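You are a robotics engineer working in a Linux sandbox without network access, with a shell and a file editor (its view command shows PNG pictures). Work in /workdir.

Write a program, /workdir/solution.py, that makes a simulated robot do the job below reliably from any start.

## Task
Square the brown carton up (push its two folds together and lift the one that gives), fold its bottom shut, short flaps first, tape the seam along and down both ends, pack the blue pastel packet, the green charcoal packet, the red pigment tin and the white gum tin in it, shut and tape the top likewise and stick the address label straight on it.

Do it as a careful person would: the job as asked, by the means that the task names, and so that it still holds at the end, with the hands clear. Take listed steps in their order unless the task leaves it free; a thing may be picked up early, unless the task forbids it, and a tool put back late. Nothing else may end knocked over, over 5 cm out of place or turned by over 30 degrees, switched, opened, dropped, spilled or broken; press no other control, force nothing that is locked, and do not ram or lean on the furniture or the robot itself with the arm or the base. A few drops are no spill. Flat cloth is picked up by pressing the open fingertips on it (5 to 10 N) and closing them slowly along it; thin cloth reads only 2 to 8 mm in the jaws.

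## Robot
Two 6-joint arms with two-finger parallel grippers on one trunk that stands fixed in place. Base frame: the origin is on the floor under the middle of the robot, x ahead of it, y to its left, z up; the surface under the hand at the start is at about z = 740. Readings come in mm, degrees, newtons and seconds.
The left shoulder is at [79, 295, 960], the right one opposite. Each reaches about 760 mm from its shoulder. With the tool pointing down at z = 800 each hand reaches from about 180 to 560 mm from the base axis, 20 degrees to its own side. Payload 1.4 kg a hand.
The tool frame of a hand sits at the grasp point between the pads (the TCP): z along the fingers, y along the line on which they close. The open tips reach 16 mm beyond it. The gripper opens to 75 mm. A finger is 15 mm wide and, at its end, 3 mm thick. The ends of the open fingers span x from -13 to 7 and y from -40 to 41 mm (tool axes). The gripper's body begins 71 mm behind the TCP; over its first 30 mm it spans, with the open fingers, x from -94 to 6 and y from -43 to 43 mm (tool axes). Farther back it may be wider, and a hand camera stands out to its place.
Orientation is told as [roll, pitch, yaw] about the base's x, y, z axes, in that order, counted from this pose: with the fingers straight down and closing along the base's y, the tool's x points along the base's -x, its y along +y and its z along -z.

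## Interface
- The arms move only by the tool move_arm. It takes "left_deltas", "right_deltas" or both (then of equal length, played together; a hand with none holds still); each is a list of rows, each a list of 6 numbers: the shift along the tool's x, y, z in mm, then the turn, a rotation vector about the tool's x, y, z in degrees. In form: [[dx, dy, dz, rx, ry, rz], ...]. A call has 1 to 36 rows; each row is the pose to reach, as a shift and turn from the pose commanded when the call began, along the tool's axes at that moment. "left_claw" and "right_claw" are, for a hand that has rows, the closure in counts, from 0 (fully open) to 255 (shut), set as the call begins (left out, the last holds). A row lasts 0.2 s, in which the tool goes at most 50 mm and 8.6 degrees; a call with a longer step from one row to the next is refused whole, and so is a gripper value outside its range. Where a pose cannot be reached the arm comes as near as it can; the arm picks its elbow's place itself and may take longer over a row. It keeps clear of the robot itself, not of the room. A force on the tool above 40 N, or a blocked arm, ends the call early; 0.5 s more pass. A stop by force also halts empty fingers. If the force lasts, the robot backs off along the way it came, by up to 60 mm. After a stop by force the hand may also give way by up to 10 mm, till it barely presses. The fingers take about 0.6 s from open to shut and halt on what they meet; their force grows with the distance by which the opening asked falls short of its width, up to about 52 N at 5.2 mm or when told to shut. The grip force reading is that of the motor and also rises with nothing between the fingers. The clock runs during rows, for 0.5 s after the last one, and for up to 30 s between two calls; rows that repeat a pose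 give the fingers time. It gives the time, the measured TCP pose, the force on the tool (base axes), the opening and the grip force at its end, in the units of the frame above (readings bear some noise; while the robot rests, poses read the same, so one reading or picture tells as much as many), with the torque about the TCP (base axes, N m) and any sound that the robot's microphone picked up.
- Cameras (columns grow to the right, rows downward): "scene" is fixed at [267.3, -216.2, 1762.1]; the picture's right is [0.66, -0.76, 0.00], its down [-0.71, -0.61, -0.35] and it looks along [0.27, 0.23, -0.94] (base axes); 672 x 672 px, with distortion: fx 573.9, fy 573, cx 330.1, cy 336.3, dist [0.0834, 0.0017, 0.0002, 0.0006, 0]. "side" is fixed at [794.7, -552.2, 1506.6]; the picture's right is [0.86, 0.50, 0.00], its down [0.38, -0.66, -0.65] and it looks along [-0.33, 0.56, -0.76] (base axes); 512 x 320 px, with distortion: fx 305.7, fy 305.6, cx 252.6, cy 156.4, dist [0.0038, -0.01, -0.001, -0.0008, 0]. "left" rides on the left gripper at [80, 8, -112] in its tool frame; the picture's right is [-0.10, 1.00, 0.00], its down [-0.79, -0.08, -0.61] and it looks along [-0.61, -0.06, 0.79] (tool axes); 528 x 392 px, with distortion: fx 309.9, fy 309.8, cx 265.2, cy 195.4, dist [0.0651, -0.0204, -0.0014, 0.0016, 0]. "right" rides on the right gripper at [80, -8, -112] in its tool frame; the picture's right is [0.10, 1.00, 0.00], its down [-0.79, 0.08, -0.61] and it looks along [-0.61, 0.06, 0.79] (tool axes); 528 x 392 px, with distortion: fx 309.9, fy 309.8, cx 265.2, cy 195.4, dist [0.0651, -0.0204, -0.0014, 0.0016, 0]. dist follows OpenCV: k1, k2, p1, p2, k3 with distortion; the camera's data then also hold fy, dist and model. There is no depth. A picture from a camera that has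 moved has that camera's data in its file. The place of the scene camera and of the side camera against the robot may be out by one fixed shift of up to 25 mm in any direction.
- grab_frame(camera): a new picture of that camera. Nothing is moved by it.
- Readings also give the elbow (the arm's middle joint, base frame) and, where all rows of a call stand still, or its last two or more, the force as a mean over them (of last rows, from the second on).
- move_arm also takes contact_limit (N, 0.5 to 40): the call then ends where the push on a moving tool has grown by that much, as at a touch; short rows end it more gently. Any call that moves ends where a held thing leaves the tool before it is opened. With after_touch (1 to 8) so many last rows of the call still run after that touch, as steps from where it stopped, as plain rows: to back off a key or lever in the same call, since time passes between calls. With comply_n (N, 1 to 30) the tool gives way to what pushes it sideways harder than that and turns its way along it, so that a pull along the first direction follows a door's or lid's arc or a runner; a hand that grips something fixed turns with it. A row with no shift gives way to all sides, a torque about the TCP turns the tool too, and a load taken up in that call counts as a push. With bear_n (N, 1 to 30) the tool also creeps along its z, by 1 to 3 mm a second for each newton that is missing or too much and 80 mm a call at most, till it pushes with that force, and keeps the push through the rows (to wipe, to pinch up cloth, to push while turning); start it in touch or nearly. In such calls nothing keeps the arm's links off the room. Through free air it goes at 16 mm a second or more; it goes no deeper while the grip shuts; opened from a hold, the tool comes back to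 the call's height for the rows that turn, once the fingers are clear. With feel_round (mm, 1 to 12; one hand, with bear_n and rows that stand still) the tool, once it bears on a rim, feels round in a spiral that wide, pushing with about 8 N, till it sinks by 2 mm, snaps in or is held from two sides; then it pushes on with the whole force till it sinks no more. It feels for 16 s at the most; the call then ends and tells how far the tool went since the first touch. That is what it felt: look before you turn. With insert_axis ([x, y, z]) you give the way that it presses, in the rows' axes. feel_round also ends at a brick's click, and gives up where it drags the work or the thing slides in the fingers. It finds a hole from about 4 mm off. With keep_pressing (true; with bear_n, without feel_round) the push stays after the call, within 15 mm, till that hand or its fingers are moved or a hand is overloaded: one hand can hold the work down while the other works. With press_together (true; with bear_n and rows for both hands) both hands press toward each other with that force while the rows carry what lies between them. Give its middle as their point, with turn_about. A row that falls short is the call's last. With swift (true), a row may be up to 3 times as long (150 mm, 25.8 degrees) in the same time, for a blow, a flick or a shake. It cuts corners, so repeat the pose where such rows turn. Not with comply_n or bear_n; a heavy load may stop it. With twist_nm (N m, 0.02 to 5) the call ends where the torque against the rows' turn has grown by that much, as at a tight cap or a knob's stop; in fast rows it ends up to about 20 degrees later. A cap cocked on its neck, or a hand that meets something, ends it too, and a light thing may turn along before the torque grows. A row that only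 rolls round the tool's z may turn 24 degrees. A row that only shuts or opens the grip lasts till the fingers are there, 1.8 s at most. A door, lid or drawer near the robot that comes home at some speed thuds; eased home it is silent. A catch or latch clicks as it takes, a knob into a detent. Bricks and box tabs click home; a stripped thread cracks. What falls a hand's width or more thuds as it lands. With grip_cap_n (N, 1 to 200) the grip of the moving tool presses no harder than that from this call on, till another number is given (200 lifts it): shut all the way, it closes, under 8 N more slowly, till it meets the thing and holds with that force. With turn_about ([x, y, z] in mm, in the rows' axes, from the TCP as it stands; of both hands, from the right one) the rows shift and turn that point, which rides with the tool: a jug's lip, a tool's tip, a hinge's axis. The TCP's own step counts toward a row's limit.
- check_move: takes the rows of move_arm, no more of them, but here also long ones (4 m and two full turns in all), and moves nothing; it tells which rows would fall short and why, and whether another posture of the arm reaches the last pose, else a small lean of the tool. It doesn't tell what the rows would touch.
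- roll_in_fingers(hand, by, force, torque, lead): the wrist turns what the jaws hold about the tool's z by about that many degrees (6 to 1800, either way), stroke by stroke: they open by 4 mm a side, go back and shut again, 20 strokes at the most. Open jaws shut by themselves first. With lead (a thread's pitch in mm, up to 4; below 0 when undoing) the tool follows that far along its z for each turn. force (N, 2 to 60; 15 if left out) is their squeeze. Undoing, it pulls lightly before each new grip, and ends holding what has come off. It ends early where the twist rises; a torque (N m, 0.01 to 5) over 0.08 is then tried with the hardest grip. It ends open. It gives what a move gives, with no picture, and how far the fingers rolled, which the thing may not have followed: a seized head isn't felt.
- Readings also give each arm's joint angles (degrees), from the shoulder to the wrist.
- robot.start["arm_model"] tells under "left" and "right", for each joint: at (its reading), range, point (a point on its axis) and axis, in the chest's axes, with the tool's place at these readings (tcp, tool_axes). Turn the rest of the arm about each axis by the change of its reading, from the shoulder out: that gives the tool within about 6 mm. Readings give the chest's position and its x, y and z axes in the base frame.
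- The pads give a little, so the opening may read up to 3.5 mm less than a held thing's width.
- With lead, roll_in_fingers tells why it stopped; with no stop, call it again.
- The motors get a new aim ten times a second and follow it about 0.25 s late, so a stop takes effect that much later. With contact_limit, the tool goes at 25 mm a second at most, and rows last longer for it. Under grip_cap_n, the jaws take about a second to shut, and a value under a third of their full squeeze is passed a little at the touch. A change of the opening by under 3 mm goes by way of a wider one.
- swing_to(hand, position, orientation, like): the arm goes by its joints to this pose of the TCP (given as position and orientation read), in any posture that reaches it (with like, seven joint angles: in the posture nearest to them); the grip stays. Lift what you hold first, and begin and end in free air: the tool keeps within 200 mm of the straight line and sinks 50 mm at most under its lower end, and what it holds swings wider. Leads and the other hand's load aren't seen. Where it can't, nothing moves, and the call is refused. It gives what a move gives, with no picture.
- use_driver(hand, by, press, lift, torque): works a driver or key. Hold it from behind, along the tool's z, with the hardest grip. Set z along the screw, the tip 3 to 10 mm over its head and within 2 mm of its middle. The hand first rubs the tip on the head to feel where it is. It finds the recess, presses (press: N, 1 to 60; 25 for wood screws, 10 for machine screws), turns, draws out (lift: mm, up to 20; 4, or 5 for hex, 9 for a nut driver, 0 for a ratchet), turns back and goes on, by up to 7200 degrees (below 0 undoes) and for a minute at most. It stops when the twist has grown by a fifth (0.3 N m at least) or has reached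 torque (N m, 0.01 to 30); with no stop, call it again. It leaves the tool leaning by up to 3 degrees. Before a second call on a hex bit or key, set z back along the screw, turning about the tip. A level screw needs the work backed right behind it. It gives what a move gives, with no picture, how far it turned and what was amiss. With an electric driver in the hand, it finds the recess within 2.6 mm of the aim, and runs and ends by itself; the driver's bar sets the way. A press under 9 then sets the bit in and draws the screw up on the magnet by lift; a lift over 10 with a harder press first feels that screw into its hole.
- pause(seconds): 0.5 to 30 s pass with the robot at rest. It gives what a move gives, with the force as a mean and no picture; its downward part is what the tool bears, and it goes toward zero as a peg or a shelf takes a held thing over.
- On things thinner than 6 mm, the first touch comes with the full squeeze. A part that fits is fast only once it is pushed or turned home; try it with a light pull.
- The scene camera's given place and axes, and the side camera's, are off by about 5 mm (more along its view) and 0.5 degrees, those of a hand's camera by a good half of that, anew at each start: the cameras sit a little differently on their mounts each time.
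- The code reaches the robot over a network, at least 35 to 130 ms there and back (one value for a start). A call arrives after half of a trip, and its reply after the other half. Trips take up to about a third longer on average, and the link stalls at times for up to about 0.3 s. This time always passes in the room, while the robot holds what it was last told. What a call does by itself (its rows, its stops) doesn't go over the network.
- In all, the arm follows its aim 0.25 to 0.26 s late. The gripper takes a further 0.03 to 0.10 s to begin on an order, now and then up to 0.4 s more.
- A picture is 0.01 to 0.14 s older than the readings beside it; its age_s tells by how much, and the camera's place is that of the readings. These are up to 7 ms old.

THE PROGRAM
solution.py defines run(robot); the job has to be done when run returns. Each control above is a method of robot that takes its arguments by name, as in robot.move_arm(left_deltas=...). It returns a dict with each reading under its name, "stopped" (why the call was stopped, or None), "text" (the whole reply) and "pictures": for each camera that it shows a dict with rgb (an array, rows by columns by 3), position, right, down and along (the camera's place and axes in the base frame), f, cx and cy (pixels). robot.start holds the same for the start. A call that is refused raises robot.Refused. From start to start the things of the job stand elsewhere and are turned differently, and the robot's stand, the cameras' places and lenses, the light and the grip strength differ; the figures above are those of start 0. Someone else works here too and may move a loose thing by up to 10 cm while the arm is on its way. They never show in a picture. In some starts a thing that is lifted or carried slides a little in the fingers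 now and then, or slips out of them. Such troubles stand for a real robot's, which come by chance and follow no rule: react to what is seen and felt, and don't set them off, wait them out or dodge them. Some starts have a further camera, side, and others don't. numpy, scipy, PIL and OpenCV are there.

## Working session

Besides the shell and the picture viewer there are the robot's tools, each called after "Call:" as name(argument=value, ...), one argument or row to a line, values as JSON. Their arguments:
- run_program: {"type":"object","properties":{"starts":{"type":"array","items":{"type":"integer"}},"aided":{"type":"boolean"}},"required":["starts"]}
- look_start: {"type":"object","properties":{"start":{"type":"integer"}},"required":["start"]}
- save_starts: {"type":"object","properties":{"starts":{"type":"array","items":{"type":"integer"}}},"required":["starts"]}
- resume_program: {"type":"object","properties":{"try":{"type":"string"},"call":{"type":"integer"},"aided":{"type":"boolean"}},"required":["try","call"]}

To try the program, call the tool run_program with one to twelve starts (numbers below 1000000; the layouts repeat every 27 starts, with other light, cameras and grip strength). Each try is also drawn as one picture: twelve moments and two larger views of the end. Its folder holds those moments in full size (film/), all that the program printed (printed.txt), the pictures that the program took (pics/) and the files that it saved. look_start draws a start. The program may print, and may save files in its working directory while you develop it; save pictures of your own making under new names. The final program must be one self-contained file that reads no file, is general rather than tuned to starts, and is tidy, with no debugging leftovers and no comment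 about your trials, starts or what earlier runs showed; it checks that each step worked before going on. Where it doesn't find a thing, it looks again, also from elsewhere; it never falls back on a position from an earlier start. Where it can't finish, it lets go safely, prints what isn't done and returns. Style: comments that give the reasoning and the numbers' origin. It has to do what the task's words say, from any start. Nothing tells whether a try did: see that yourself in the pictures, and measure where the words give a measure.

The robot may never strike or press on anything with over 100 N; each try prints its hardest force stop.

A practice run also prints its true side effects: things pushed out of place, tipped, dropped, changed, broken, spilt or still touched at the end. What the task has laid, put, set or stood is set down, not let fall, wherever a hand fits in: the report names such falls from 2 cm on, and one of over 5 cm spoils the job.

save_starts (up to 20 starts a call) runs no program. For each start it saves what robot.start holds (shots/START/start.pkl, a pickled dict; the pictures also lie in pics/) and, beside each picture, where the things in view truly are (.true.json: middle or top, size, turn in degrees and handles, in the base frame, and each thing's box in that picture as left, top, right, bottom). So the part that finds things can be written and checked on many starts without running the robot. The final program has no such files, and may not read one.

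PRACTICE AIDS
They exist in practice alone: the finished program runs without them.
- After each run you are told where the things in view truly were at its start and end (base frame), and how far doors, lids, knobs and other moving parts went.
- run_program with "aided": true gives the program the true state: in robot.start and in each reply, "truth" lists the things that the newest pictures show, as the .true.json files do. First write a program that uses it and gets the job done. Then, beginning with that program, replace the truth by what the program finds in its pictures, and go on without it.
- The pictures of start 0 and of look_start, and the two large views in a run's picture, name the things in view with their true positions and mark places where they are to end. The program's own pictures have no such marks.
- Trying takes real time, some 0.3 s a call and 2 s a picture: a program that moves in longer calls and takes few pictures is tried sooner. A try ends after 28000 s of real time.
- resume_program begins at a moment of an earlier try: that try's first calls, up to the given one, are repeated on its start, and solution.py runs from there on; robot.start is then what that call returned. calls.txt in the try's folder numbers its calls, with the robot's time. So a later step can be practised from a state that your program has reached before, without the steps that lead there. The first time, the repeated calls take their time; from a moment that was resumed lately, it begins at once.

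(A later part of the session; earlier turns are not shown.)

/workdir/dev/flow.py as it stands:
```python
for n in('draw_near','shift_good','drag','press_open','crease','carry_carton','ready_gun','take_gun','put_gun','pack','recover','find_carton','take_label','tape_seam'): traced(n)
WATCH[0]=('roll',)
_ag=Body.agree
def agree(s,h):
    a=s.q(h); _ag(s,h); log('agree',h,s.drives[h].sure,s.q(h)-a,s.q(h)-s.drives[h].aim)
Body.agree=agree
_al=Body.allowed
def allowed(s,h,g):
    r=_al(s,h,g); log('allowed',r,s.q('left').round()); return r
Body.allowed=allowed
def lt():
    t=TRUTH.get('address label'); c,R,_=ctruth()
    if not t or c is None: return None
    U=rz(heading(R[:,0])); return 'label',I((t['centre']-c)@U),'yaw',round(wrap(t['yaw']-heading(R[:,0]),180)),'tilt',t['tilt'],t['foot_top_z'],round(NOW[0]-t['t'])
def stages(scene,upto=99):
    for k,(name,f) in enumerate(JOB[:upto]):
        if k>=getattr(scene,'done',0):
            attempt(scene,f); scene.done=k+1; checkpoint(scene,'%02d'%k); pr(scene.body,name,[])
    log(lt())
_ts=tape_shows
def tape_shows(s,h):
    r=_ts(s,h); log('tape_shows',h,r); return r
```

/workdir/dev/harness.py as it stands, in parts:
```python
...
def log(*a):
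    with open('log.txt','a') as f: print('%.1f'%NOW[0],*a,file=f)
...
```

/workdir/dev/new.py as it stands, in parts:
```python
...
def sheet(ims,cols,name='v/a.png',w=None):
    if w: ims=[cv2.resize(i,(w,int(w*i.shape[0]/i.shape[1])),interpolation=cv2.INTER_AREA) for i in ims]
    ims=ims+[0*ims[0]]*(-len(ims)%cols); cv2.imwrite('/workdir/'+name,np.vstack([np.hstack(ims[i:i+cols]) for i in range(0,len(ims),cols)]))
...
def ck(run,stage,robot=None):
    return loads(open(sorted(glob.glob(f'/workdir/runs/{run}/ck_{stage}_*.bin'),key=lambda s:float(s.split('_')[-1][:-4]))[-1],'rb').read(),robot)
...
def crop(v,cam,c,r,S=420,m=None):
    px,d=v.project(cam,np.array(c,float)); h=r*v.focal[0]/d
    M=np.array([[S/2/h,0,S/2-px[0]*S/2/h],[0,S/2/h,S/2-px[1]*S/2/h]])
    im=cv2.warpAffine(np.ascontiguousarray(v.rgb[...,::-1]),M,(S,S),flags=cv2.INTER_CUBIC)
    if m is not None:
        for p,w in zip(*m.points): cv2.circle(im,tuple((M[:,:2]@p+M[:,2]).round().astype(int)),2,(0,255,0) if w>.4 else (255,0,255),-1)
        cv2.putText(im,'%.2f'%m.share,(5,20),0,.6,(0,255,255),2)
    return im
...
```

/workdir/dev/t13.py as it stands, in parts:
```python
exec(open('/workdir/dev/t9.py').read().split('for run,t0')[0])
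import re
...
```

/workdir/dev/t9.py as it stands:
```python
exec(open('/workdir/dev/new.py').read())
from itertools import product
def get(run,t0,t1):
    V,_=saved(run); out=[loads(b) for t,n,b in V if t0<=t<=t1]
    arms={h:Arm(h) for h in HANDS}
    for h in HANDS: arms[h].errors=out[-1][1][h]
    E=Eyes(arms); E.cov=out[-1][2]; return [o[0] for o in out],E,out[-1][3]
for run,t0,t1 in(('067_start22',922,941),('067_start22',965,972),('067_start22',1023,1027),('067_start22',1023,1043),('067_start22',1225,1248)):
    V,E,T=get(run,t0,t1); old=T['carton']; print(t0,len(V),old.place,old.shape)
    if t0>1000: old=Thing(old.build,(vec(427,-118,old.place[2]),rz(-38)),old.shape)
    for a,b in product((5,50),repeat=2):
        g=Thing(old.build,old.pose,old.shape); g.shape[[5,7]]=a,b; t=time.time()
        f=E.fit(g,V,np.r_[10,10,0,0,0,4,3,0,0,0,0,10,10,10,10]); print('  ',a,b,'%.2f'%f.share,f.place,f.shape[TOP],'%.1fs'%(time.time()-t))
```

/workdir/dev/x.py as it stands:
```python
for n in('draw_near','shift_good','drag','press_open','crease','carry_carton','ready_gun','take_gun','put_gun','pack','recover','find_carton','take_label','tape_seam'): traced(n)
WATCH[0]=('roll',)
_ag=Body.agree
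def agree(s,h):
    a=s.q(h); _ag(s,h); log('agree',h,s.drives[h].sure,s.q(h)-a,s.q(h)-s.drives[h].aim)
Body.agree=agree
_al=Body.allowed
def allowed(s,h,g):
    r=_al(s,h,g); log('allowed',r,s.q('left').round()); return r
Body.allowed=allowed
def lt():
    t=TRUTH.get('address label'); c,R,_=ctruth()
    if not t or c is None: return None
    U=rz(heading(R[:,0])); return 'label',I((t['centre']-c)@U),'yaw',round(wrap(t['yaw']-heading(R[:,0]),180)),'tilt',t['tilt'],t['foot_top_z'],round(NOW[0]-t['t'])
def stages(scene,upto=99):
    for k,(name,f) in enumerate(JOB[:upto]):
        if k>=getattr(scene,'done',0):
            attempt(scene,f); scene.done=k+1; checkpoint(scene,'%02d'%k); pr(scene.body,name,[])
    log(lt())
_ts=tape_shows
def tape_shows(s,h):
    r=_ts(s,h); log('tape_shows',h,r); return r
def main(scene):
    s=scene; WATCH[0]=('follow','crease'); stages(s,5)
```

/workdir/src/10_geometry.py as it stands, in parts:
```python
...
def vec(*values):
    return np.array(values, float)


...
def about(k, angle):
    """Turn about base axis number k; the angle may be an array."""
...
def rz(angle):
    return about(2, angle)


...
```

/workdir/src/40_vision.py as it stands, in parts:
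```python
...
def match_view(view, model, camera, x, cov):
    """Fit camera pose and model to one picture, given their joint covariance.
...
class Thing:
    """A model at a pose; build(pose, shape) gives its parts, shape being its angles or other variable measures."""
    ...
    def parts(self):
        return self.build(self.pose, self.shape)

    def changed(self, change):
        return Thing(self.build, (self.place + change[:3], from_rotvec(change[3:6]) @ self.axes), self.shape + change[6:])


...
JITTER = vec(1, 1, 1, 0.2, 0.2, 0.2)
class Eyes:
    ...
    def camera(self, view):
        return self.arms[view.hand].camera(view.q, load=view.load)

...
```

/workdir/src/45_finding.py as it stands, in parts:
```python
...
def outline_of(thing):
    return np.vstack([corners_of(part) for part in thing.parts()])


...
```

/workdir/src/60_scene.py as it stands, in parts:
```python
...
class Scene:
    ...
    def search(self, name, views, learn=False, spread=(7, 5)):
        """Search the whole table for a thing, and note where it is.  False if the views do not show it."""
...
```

```bash
cd /workdir && grep -aH 'fit [2-5] share' runs/0[67]*/log.txt | python -c "
import sys,re
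for l in sys.stdin:
    m=re.search(r'runs/(\S+)/log.*fit (\d) share (\S+) .*\[([^]]*)\]\s*$',l)
    if m and len(m[4].split())==4: print(m[1].replace('_start','/'),m[2],m[3],end='; ')
"; cat > dev/t20.py <<'EOF'
exec(open('/workdir/dev/t9.py').read().split('for run,t0')[0])
V,E,T=get('074_start27',1170,1184); a=E.arms['left']
s=ck('074_start27','12'); 
import re
lab=Thing(held_label_parts,(vec(435.3,-105.7,960.2),rz(-129.5)@about(0,-35)),(0,0,0,12))
ims=[]
for v in V:
    cam=E.camera(v); m=match_view(v,lambda x:lab.changed(np.r_[x,np.zeros(7)]).parts(),cam,np.zeros(3),np.diag(np.r_[JITTER,3,3,3]**2.))
    ims.append(crop(v,cam,outline_of(lab).mean(0),85,330,m))
sheet(ims,5)
EOF
python dev/t20.py; sed -n '/^def match_view/,/^class Eyes/p' src/40_vision.py
```

```text
060/1 2 0.58; 060/1 2 0.51; 060/10 2 0.59; 060/11 2 0.55; 060/11 2 0.35; 060/11 3 0.27; 060/11 4 0.26; 060/11 5 0.26; 060/12 2 0.55; 060/13 2 0.55; 060/15 2 0.53; 060/4 2 0.62; 060/6 2 0.58; 060/9 2 0.53; 067/16 2 0.64; 067/18 2 0.62; 067/19 2 0.55; 067/20 2 0.55; 067/21 2 0.51; 067/21 2 0.60; 069/1 2 0.58; 069/11 2 0.58; 069/14 2 0.53; 069/22 2 0.66; 069/23 2 0.53; 069/5 2 0.62; 069/7 2 0.59; 069/8 2 0.59; 071/29 2 0.59; 071/31 2 0.59; 071/44 2 0.53; 071/51 2 0.65; 071/52 2 0.60; 071/53 2 0.59; 074/27 2 0.43; 074/27 3 0.35; 074/27 4 0.38; 074/27 5 0.42; 074/30 2 0.57; 074/33 2 0.63; 074/34 2 0.57; 074/44 2 0.54; def match_view(view, model, camera, x, cov):
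    """Fit camera pose and model to one picture, given their joint covariance.

    H and g hold what the picture says: a change d from the fitted values costs d H d - 2 g d.
    """
    prior_camera, prior_x, match = camera, x, None
    for tries in (60, 12, 1):
        parts = model(x)
        index, own, out, along = edge_points(view, camera, parts, 7)
        if len(index) < 10:
            return None
        points = placed(parts, index, own)
        pixels = view.project(camera, points)[0]
        tangents = unit(view.project(camera, placed(parts, index, own + 0.1 * along))[0] - pixels)
        normals = tangents[:, ::-1] * vec(1, -1)
        normals *= np.sign(((view.project(camera, placed(parts, index, own + out))[0] - pixels) * normals).sum(1))[:, None]
        moved = [view.project(stepped(camera, step), points)[0] for step in 0.01 * np.eye(6)]
        moved += [view.project(camera, placed(model(x + step), index, own))[0] for step in 0.01 * np.eye(len(x))]
        J = ((np.array(moved) - pixels) * normals).sum(-1).T / 0.01
        spread = np.sqrt(np.percentile(((J @ cov) * J).sum(1), 80))
        reach = int({60: np.clip(2.5 * spread, 8, 90), 12: np.clip(spread / 2, 6, 16), 1: 5}[tries])
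        colours = np.array([part.colour for part in parts])[index]
        mean = np.r_[pose_step(camera, prior_camera), prior_x - x]
        offsets, strengths = edge_candidates(view, pixels, normals, colours, reach)
        change, H, g, vote = best_match(J, offsets, strengths, mean, cov, tries if tries == 60 else 1)
        camera, x = stepped(camera, change[:6]), x + change[6:]
        match = Match(camera, x, H, g - H @ change, vote.mean(), (pixels + (J @ change)[:, None] * normals, vote))
    return match


class Thing:
    """A model at a pose; build(pose, shape) gives its parts, shape being its angles or other variable measures."""

    def __init__(self, build, pose, shape=()):
        self.build, self.pose, self.shape = build, pose, np.array(shape, float)
        self.share = 0.0        # how much of its outline was found on edges when it was fitted
        self.support = 0.0      # the points of its outline that were found, less half of those that were not
        self.faint = False      # whether it has been missed in a picture although it was there

    @property
    def place(self):
        return self.pose[0]

    @property
    def axes(self):
        return self.pose[1]

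    def parts(self):
        return self.build(self.pose, self.shape)

    def changed(self, change):
        return Thing(self.build, (self.place + change[:3], from_rotvec(change[3:6]) @ self.axes), self.shape + change[6:])


# What the arm's error model leaves unexplained at the camera.
JITTER = vec(1, 1, 1, 0.2, 0.2, 0.2)


class Eyes:
```

View /workdir/v/a.png

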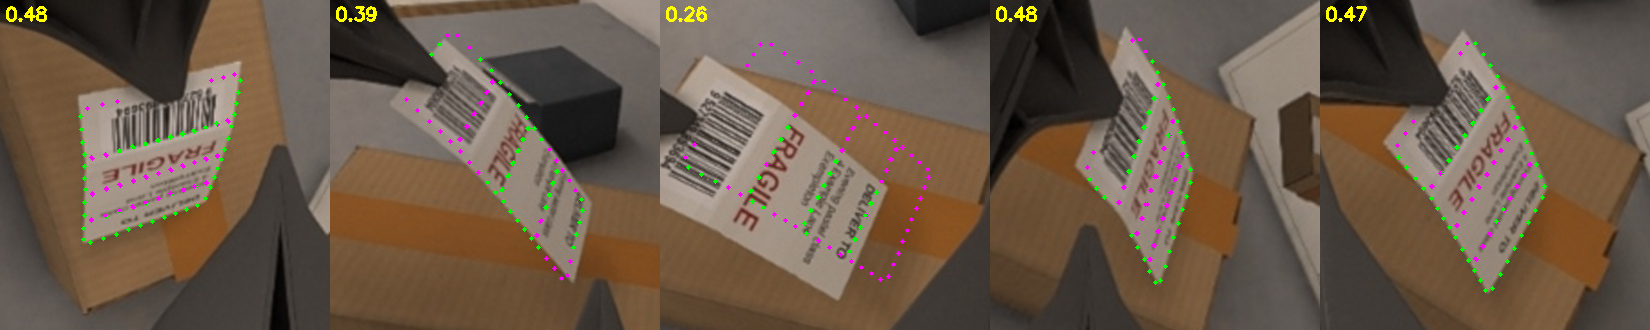

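```bash
cd /workdir; ls src; wc -l src/*; cat src/92_label.py
```

```text
00_head.py
10_geometry.py
20_arm.py
30_shapes.py
35_things.py
40_vision.py
45_finding.py
50_motion.py
55_choosing.py
60_scene.py
65_places.py
70_goods.py
75_opening.py
80_folding.py
85_gun.py
87_taping.py
90_packing.py
92_label.py
95_run.py
    12 src/00_head.py
    96 src/10_geometry.py
   161 src/20_arm.py
    42 src/30_shapes.py
    77 src/35_things.py
   310 src/40_vision.py
    68 src/45_finding.py
   382 src/50_motion.py
    67 src/55_choosing.py
   212 src/60_scene.py
    66 src/65_places.py
   197 src/70_goods.py
   178 src/75_opening.py
   177 src/80_folding.py
   129 src/85_gun.py
   186 src/87_taping.py
    70 src/90_packing.py
   174 src/92_label.py
   136 src/95_run.py
  2740 total


# ---------------------------------------------------------------- the label

# Where the fingertips hold the label: 14 mm in from the end that overhangs the feeder by 33 mm.
PINCH = vec(0, -43, 0)
# From there it reaches 100 mm, and droops by about so many degrees more than the fingers slope.
LABEL_REACH, DROOP = 100, 11
# At this slope of the fingers, the gripper's body stays clear of the carton's top.
LAYING_SLOPE = 35
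# Its place, as the instruction card shows it: on the near flap, with its length along the seam.
LABEL_ON_CARTON = vec(0, -40, HEIGHT / 2 + BOARD), rz(-90)
# The label is pressed on at these points in turn, from its far end to the held one and from its middle outward.
DABS = vec(*[(x, y, 0) for y in np.linspace(51, -51, 7) for x in (0, 16, 32, -16, -32)])
LABEL_STRIP = block(-38, 38, 0, 28.5, -0.3, 0.3)


def held_label_parts(pose, shape):
    """The label hanging from its pinched point.  shape: how it has slid and turned in the fingers, and its droop."""
    pose = stepped(pose, vec(*shape[:2], 0, 0, 0, shape[2]))
    edge, parts = carried(pose, vec(0, -57, 0) - PINCH), []
    for share in (0.2, 0.9, 1.2, 1.3):
        parts.append(Part(LABEL_STRIP, (edge.ravel(), pose[1] @ about(0, -share * shape[3])), "pale"))
        edge = edge + 28.5 * parts[-1].pose[1][:, 1]
    return parts


def laying_way(spot, chord):
    """The pose of the label's pinched point as it swings down about the far end, which touches first and sticks."""
    return chained(spot, (57 * Y + about(0, -chord) @ (-LABEL_REACH * Y), about(0, -LAYING_SLOPE)))


def choose_pinch(scene):
    """The fingers' axes on the label, and the slope at which they take it; the less it is bent and skewed the better."""
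    skew, flip, slope = grid(np.arange(-30, 31, 10), [0, 180], np.arange(5, 46, 5))
    grips, label = rz(skew) @ axes_from(Y, X) @ rz(flip), scene.things["label"]
    scores = [ease(scene.body.arms["left"], carried(label.pose, PINCH - back * Y), label.axes @ about(0, -slope) @ grips,
                   scene.room("label", "carton"), 30) for back in (0, 45)]
    k = best_of(np.min(scores, 0) - slope / 20 - np.abs(skew) / 30, "take the label")
    return grips[k], slope[k]


def labelling_spot(scene, grip, pinching):
    """The nearest spot at which the carton is clear of the left hand at the feeder, and suits it for laying the label."""
    arm, carton, others = scene.body.arms["left"], scene.things["carton"], scene.parts("carton")
    here = *carton.place[:2], heading(carton.axes[:, 0])
    x, y, yaw = (np.r_[now, values] for now, values in
                 zip(here, grid(np.arange(360, 540, 15.0), np.arange(-290, 0, 15.0), np.arange(-90, -29, 10.0))))
    spots, (centres, radii) = on_table(x, y, yaw), arm.balls(arm.joints(*pinching)[0], 30)
    poses, outline = standing(spots, 90, (90, 90), (90, 90)).pose, carried(spots, FOOTPRINT)
    beyond = np.abs(carried(inverse(poses), centres.reshape(-1, 3))) - (vec(LENGTH, WIDTH, HEIGHT) / 2 + BOARD)
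    from_hand = (norm(beyond.clip(min=0)) - np.tile(radii, len(centres))).min(-1)
    # On its way there it keeps clear of the other things, and the fingertips need room at its ends.
    gap, now = free_plan([corners_of(part) for part in others]), outline[0]
    from_things = np.min([gap(now + share * (outline - now)).min(-1) for share in (0.3, 0.6, 1)], 0)
    reach = norm((carried(spots, LENGTH / 2 * X)[:, 0] - shoulder("right"))[:, :2])
    spare = np.min([from_hand - 25, from_things - min(30, from_things[0]), outline[..., 0].min(-1) - scene.edges[0] + 30,
                    545 - reach], 0)
    laying = [ease(arm, place, axes @ grip, Room(others)) for place, axes in
              (laying_way(chained(poses, LABEL_ON_CARTON), chord) for chord in (0, 60))]
    merit = np.min(laying, 0) + np.minimum(spare, 0) / 5 - norm(outline - now).max(-1) / 300
    while True:
        k, = best_of(merit, "label the carton")
        with suppress(GiveUp):
            if k == 0 or carrying_ways(scene, sliding_poses(carton, (spots[0][k], spots[1][k]))):
                return spots[0][k], spots[1][k]
        merit[norm(outline - outline[k]).max(-1) < 25] = -np.inf


def take_label(scene):
    """Peel the label off the feeder, one finger over it and one under it."""
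    body, (grip, slope) = scene.body, choose_pinch(scene)

    def at(back=0, up=0):
        return Goal(*chained(scene.things["label"].pose, (PINCH + vec(0, -back, up), about(0, -slope) @ grip)))

    slide_to(scene, labelling_spot(scene, grip, poses_between(at(45), at(), 3)), 15)
    scene.step_aside("right")
    scene.things["label"] = Thing(near_label_parts, scene.things["label"].pose)
    scene.look("left", outline_of(scene.things["label"]), distances=(190, 330))
    unmoved = scene.confirm("label", "left")
    scene.things["feeder"] = Thing(feeder_parts, chained(scene.things["label"].pose, inverse(LABEL_ON_FEEDER)))
    if not unmoved:
        raise GiveUp("the label was no longer in its place")
    body.travel({"left": at(45)}, scene.room(), {"left": 30})
    body.settle("left")
    body.move({"left": at()}, step=10)
    body.settle("left")
    body.grip("left", 0, rows=5, grip_cap_n=200)
    body.move({"left": [at(0, 6), at(10, 20), at(30, 45), at(55, 75)]}, step=7)
    scene.in_hand["left"] = Held("label", scene.things.pop("label"), (ORIGIN, grip), 0)
    outline = outline_of(Thing(held_label_parts, (ORIGIN, np.eye(3)), (0, 0, 0, DROOP)))
    body.arms["left"].held = np.c_[outline @ grip + TIP, np.full(len(outline), 4)]


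def label_in_fingers(scene, grip):
    """The grasp that the left hand truly has on the label, as the right camera shows it."""
    tips, views = scene.body.pose("left"), []
    label = Thing(held_label_parts, (tips[0], tips[1] @ grip.T), (0, 0, 0, DROOP))
    for count in range(5):
        views.append(scene.look("right", outline_of(label)[::3], distances=(220, 360), unlike=views))
        if count:
            found = scene.eyes.fit(label, views, np.r_[0, 0, 2, 3, 3, 0, 5, 5, 6, 4])
            if found.share > 0.5:
                return chained(inverse(stepped((ORIGIN, np.eye(3)), vec(*found.shape[:2], 0, 0, 0, found.shape[2]))),
                               (ORIGIN, grip))
    scene.body.arms["left"].empty()
    scene.things["label"] = scene.in_hand.pop("left").thing
    raise GiveUp("the label was not seen in the fingers")


def dabbing_axes(scene, spot, holding):
    """How the shut right fingers stand to press all over the label, clear of the left hand at the goal where it holds that."""
    left, right = scene.body.arms.values()
    holder, (axes, liking) = left.balls(left.joints(*holding[:2])[0]), cone(-Z, 50, 4000)
    score = liking + np.min([ease(right, place, axes, scene.room(), touching=True)
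                             for place in carried(spot, DABS[[2, 4, -3, -1]])], 0)
    able = np.isfinite(score)
    gaps = np.min([ball_gap(right.balls(right.joints(place, axes[able])[0], 0), holder) for place in carried(spot, DABS[15:20])], 0)
    score[able] += np.where(gaps > 8, np.minimum(gaps / 12, 2), -np.inf)
    return axes[best_of(score, "press the label on")]


def dab(body, spot, points):
    """Press with the right fingertips on each of the label's points in turn, and stay on the last."""
    for place in carried(spot, points):
        # The push is built up only once the tips are down, since the packed carton hardly gives.
        with suppress(GiveUp):
            body.move({"right": [Goal(body.aim("right").place + 9 * Z), Goal(place + 9 * Z), Goal(place + Z),
                                 Goal(place, None, -3 * Z), Goal(place, None, -6 * Z)]}, rows=2)


def lay_label(scene):
    """Lay the label on the carton with the left hand, and let it go once the right one has pressed half of it on."""
    body, left = scene.body, scene.body.arms["left"]
    if "left" not in scene.in_hand:
        take_label(scene)
    grip, chords = scene.in_hand["left"].grasp[1], np.linspace(LAYING_SLOPE + DROOP + 4, 4, 6)
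    place, axes = laying_way(chained(scene.things["carton"].pose, LABEL_ON_CARTON), chords[0])
    body.travel({"left": Goal(place + 35 * Z, axes @ grip)}, scene.room())
    body.settle("left")
    grasp = label_in_fingers(scene, grip)
    spot = chained(see_carton(scene, 4, 0, 0, ("right", "right"), from_here=True).pose, LABEL_ON_CARTON)
    first, *way = (Goal(*chained(laying_way(spot, chord), grasp)) for chord in chords)
    body.grip("right", 0)
    body.move({"left": first._replace(place=first.place + 8 * Z)}, step=8)
    body.settle("left", within=1)
    left.held = NOTHING
    axes = dabbing_axes(scene, spot, way[-1])
    body.move({"left": [first, *way]}, step=6)
    body.travel({"right": Goal(carried(spot, DABS[0])[0] + 30 * Z, axes)}, scene.room())
    body.settle("right")
    dab(body, spot, DABS[[*range(20), 15]])
    # The glue clings to the lower finger, which is drawn out from under the label while the right hand holds that down.
    with suppress(GiveUp):
        body.move({"left": Goal(way[-1].place + 4 * Z)}, {"left": 9}, rows=3)
        body.move({"left": [Goal(way[-1].place - back * spot[1][:, 1] + up * Z) for back, up in ((22, 5), (50, 25))]}, step=4)
        body.move({"right": Goal(body.aim("right").place + 30 * Z)}, step=10)
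    scene.things[scene.in_hand.pop("left").name], scene.dabbing = Thing(near_label_parts, spot), axes


def press_label(scene):
    """Press the rest of the label on, and see that it lies straight."""
    body, label, views = scene.body, scene.things["label"], []
    body.travel({"left": ASIDE, "right": Goal(carried(label.pose, DABS[20])[0] + 30 * Z, scene.dabbing)}, scene.room())
    body.settle("right")
    dab(body, label.pose, DABS[20:])
    body.move({"right": Goal(body.aim("right").place + 40 * Z)}, step=10)
    body.grip("right", 75)
    for _ in range(2):
        views.append(scene.look("right", outline_of(label), distances=(220, 360), unlike=views))
    found = scene.eyes.fit(label, views, sliding(label, 6, 4))
    if found.share < 0.5 or abs(wrap(heading(found.axes[:, 0]) - heading(label.axes[:, 0]))) > 8:
        raise GiveUp("the label was not seen lying straight on the carton")
```

```bash
cd /workdir; cat src/80_folding.py; cat dev/t20.py; cat mk.sh
```

```text
# ---------------------------------------------------------------- moving and folding the standing carton

# How far from the middle of an end wall the fingertips may press: 13 mm are left to its edges.
TIP_FIELD = vec(WIDTH, HEIGHT) / 2 - 13
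# How far from the walls they begin and end.
STAND_OFF = 22
# With all its flaps open the carton is so floppy that shut fingertips, pushed together, would fold it flat again.
# Opened so far, the two fingertips of each hand keep its end walls square.
SQUARING_JAWS = 60


def carrying_ways(scene, poses, opening=0):
    """Places and orientations of the fingertips that go through the poses with the end walls."""
    thing, ways = scene.things["carton"], {}
    rooms = [Room(scene.parts("carton") + thing.build(pose, thing.shape)) for pose in poses]
    # The carton can swing on the fingertips as on a spindle, and would topple on if it landed rolled too far.
    # So the hands roll only 72 % of the way, and they press where it hangs at that angle by its own weight.
    rolls = np.degrees(np.arccos(np.clip([pose[1][2] @ poses[0][1][2] for pose in poses], -1, 1)))
    frames = [pose[1] @ about(0, 0.28 * roll) for pose, roll in zip(poses, rolls)]
    volumes = [(part.shape.half.prod(), corners_of(part).mean(0)) for part in thing.parts()]
    centre = (np.average([middle for _, middle in volumes], 0, [volume for volume, _ in volumes]) - thing.place) @ thing.axes
    levels = (centre + np.outer(np.arange(50, -1, -2) * (rolls[-1] > 45), frames[-1][2]))[:, 1:]
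    level = levels[np.argmax((np.abs(levels) < TIP_FIELD).all(1))]
    for hand in HANDS:
        choices = cone(-SIDE[hand] * X, 70)
        own, score = flat_on(choices, X) if opening else choices
        places = [pose[0] + pose[1] @ vec(SIDE[hand] * (LENGTH / 2 + BOARD + 4), *level) for pose in poses]
        worst = np.zeros(len(own))
        for k, gap in [(0, STAND_OFF), (-1, STAND_OFF), *[(k, 0) for k in range(len(poses))]]:
            able = np.isfinite(worst)
            worst[able] = np.minimum(worst[able], ease(scene.body.arms[hand], places[k] + SIDE[hand] * gap * frames[k][:, 0],
                                                       frames[k] @ own[able], rooms[k], opening, touching=True))
        k = best_of(score + worst, f"press on the carton's {hand} end")
        ways[hand] = [(place, frame @ own[k]) for place, frame in zip(places, frames)]
    return ways


def carry_carton(scene, poses, squeeze=6):
    """Take the carton through the poses, its end walls pressed between the hands."""
    body, thing = scene.body, scene.things["carton"]
    opening = SQUARING_JAWS * (thing.shape[1:].max() < 60)
    ways = carrying_ways(scene, poses, opening)

    def at(k, gap=0, push=0):
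        inward = {hand: -SIDE[hand] * poses[k][1][:, 0] for hand in HANDS}
        return {hand: Goal(ways[hand][k][0] - gap * inward[hand], ways[hand][k][1], push * inward[hand]) for hand in HANDS}

    def follow(*stages, **options):
        body.move({hand: [stage[hand] for stage in stages] for hand in HANDS}, **options)

    body.travel(at(0, STAND_OFF), scene.room(), dict.fromkeys(HANDS, opening))
    scene.carton_doubts = [thing, Thing(thing.build, poses[-1], thing.shape)]
    body.settle(*HANDS)
    follow(at(0, 6), at(0), at(0, 0, squeeze), rows=3)
    follow(*[at(k, 0, squeeze) for k in range(1, len(poses))], step=10, rows=3)
    scene.things["carton"] = scene.carton_doubts[-1]
    follow(at(-1), at(-1, 8), at(-1, STAND_OFF), rows=3)


def sliding_poses(thing, spot):
    axes = rz(heading(spot[1][:, 0]) - heading(thing.axes[:, 0])) @ thing.axes
    return list(zip(*poses_between(thing.pose, (vec(*spot[0][:2], thing.place[2]), axes), 4)))


def slide_to(scene, spot, within):
    """See that the standing carton is at the spot, to within so many mm at its ends."""
    for _ in range(3):
        poses = sliding_poses(scene.things["carton"], spot)
        if norm(carried(poses[0], FOOTPRINT) - carried(poses[-1], FOOTPRINT)).max() < within:
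            return
        carry_carton(scene, poses)
        see_carton(scene, flaps=0)


def quarter_turn(thing, spot):
    """Poses in which the carton is lifted just clear of the table, rolled away from the robot, and set down at the spot."""
    corners = carried(inverse(thing.pose), outline_of(thing))
    # It is held still till it has stopped swinging, and then rolled down forward on its edge, which would jam if pushed.
    rolls, clear = vec((0, 0), *[(roll, 20) for roll in range(0, 61, 15)], *[(70, 15)] * 4, (80, 8), (90, 0)).T
    axes = rz(rolls / 90 * wrap(heading(spot[1][:, 0]) - heading(thing.axes[:, 0]))) @ thing.axes @ about(0, -rolls)
    places = (thing.place + np.outer(ramp(rolls, 0, 70), spot[0] - thing.place)
              - np.outer(np.interp(rolls, [0, 70, 90], [0, 25, 0]), spot[1][:, 1]))
    return list(zip(np.c_[places[:, :2], TABLE + clear - (axes @ corners.T)[:, 2].min(1)], axes))


# How a pair of flaps is creased: which flap each hand takes, the jaws' opening, and at some of the flap's angles the
# fingertips' distance from the hinge, the hand's lean, how far it may stray from that, and the push that such board needs.
# A crease springs back by over a third, so the short flaps go right in to the wall to lie level afterward.
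Creasing = namedtuple("Creasing", "flaps opening angles radii leans spreads pushes")
SHORT = Creasing({"left": 3, "right": 1}, SQUARING_JAWS,
                 *vec((0, 64, 35, 45, 1.5), (25, 64, 35, 45, 2), (50, 64, 32, 45, 2.6), (75, 63, 28, 45, 3.1),
                      (100, 61, 25, 40, 3.7), (125, 58, 20, 30, 4.2), (150, 58, 12, 22, 4.8), (162, 58, 8, 22, 5)).T)
# On an upright flap the fingertips sink toward the hinge and lose their leverage, so they begin high on the long ones.
LONG = Creasing({"left": 2, "right": 0}, 0,
                *vec((0, 71, 45, 70, 2), (15, 71, 45, 70, 4), (30, 70, 45, 70, 6.5), (45, 67, 45, 70, 7.5),
                     (60, 64, 45, 70, 8), (75, 64, 45, 70, 8.5), (90, 64, 45, 70, 9)).T)


def folded(thing, creasing, angles):
    shape = thing.shape.copy()
    shape[TOP][list(creasing.flaps.values())] = angles
    return Thing(thing.build, thing.pose, shape)


def ease_outward(scene, k):
    """Nudge a long flap outward: leaning in by a mere 2 degrees, its end would bar the short flaps' way."""
    body, thing = scene.body, scene.things["carton"]
    place, axes = chained(thing.parts()[3 * k + 2].pose, (vec(0, 5, FLAP - 17), np.eye(3)))
    # The fingertips come down inside it, and go on till it or the whole light carton has given by a centimetre.
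    places = place + np.outer([22, 22, -12], axes[:, 1]) + np.outer([38, 0, 0], Z)
    choices, liking = cone(-Z - 0.5 * axes[:, 1], 45)
    scores = [liking + np.min([ease(body.arms[hand], place, choices, scene.room(), touching=True)
                               for place in (*places[:2], place)], 0)
              + np.minimum(body.arms[hand].joints(places[2], choices)[1] - 4, 0) for hand in HANDS]
    i, j = best_of(scores, "ease a long flap outward")
    hand = HANDS[i]
    body.travel({other(hand): ASIDE, hand: Goal(places[0], choices[j])}, scene.room(), {hand: 0})
    body.settle(hand)
    body.move({hand: map(Goal, places[[1, 2, 2, 1, 0]])}, step=9, rows=2)


def folding_ways(scene, creasing):
    """For each hand the places, orientations and pushing directions of its fingertips on its flap."""
    thing, ways = scene.things["carton"], {}
    for hand, k in creasing.flaps.items():
        frames = [folded(thing, creasing, angle).parts()[3 * k + 2].pose for angle in creasing.angles]
        inward = thing.parts()[3 * k].pose[1][:, 1]
        places = [frame[0] + frame[1] @ vec(0, -7, radius) for frame, radius in zip(frames, creasing.radii)]
        # The fingers may lie along the flap that they bend, so it is reckoned a little further on.
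        rooms = [Room([*scene.parts("carton"), *folded(thing, creasing, angle + 6).parts(), fence(thing.place, inward)])
                 for angle in creasing.angles]
        cones = [cone(cs(lean)[1] * inward - cs(lean)[0] * Z, spread) for lean, spread in zip(creasing.leans, creasing.spreads)]
        arm, pushing = scene.body.arms[hand], [frame[1][:, 1] for frame in frames]
        if creasing.opening:
            cones = list(map(flat_on, cones, pushing))
        # From each place the hand must also be able to stand off.
        cones = [(axes, liking + np.minimum(arm.joints(place - 25 * way, axes)[1] - 6, 0) / 4)
                 for (axes, liking), place, way in zip(cones, places, pushing)]
        ways[hand] = list(zip(places, steer(arm, places, rooms, cones, creasing.opening), pushing))
    return ways


def crease(scene, creasing):
    """Bend two opposite flaps at once, so that the two pushes cancel, and hold them till the creases have set."""
    body, thing, ways = scene.body, scene.things["carton"], folding_ways(scene, creasing)
    angles, pushes = creasing.angles, creasing.pushes

    def at(hand, k, push=0, gap=0):
        place, axes, inward = ways[hand][k]
        return Goal(place - gap * inward, axes, push * inward)

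    # A flap may lean outward, or be bent part of the way already.
    folds = {hand: thing.shape[TOP][k] for hand, k in creasing.flaps.items()}
    firsts = {hand: max(0, np.searchsorted(angles, fold) - 1) for hand, fold in folds.items()}
    body.travel({hand: at(hand, k, gap=20 + 1.2 * max(0, -folds[hand])) for hand, k in firsts.items()},
                scene.room(), dict.fromkeys(HANDS, creasing.opening))
    body.settle(*HANDS)
    rest, last = 0.62 * angles[-1], len(angles) - 1
    scene.carton_doubts = [folded(thing, creasing, pair) for pair in product(np.arange(rest, 0, -47), repeat=2)]
    body.move({hand: at(hand, k, gap=5) for hand, k in firsts.items()}, rows=3)
    extra, first = 0, min(firsts.values())
    for stage in range(first + 1, last + 2):
        # A flap that is further on than the other is pressed at once, to keep the carton from sliding.
        ks = {hand: min(max(stage, k + 2 * (k > first)), last) for hand, k in firsts.items()}
        body.move({hand: at(hand, k, pushes[k] + extra) for hand, k in ks.items()}, rows=4)
        # The stiffness of the board is not known beforehand: what the hands lag behind is made up for.
        lags = [(ways[hand][k][0] - body.pose(hand)[0]) @ ways[hand][k][2] for hand, k in ks.items()]
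        if np.mean(lags) > 40:
            raise GiveUp("the flaps do not give")
        extra += np.clip(0.15 * np.mean(lags), -2, 2)
    body.wait(5)
    back = [k for k in range(last)[::-1] if angles[k] > rest - 30]
    body.move({hand: [*[at(hand, k, 0.4 * pushes[k] * (angles[k] > rest + 10), 4) for k in back], at(hand, back[-1], gap=25)]
               for hand in HANDS}, rows=3)
    scene.things["carton"] = scene.carton_doubts[0]
exec(open('/workdir/dev/t9.py').read().split('for run,t0')[0])
V,E,T=get('074_start27',1170,1184); a=E.arms['left']
s=ck('074_start27','12'); 
import re
lab=Thing(held_label_parts,(vec(435.3,-105.7,960.2),rz(-129.5)@about(0,-35)),(0,0,0,12))
ims=[]
for v in V:
    cam=E.camera(v); m=match_view(v,lambda x:lab.changed(np.r_[x,np.zeros(7)]).parts(),cam,np.zeros(3),np.diag(np.r_[JITTER,3,3,3]**2.))
    ims.append(crop(v,cam,outline_of(lab).mean(0),85,330,m))
sheet(ims,5)
#!/bin/bash
# mk.sh 'main body' [RUN:stage...]
b="$1"; shift; (cat dev/flow.py; printf 'def main(scene):\n    s=scene; %s\n' "$b") > dev/x.py; python build.py dev/x.py "$@"
```

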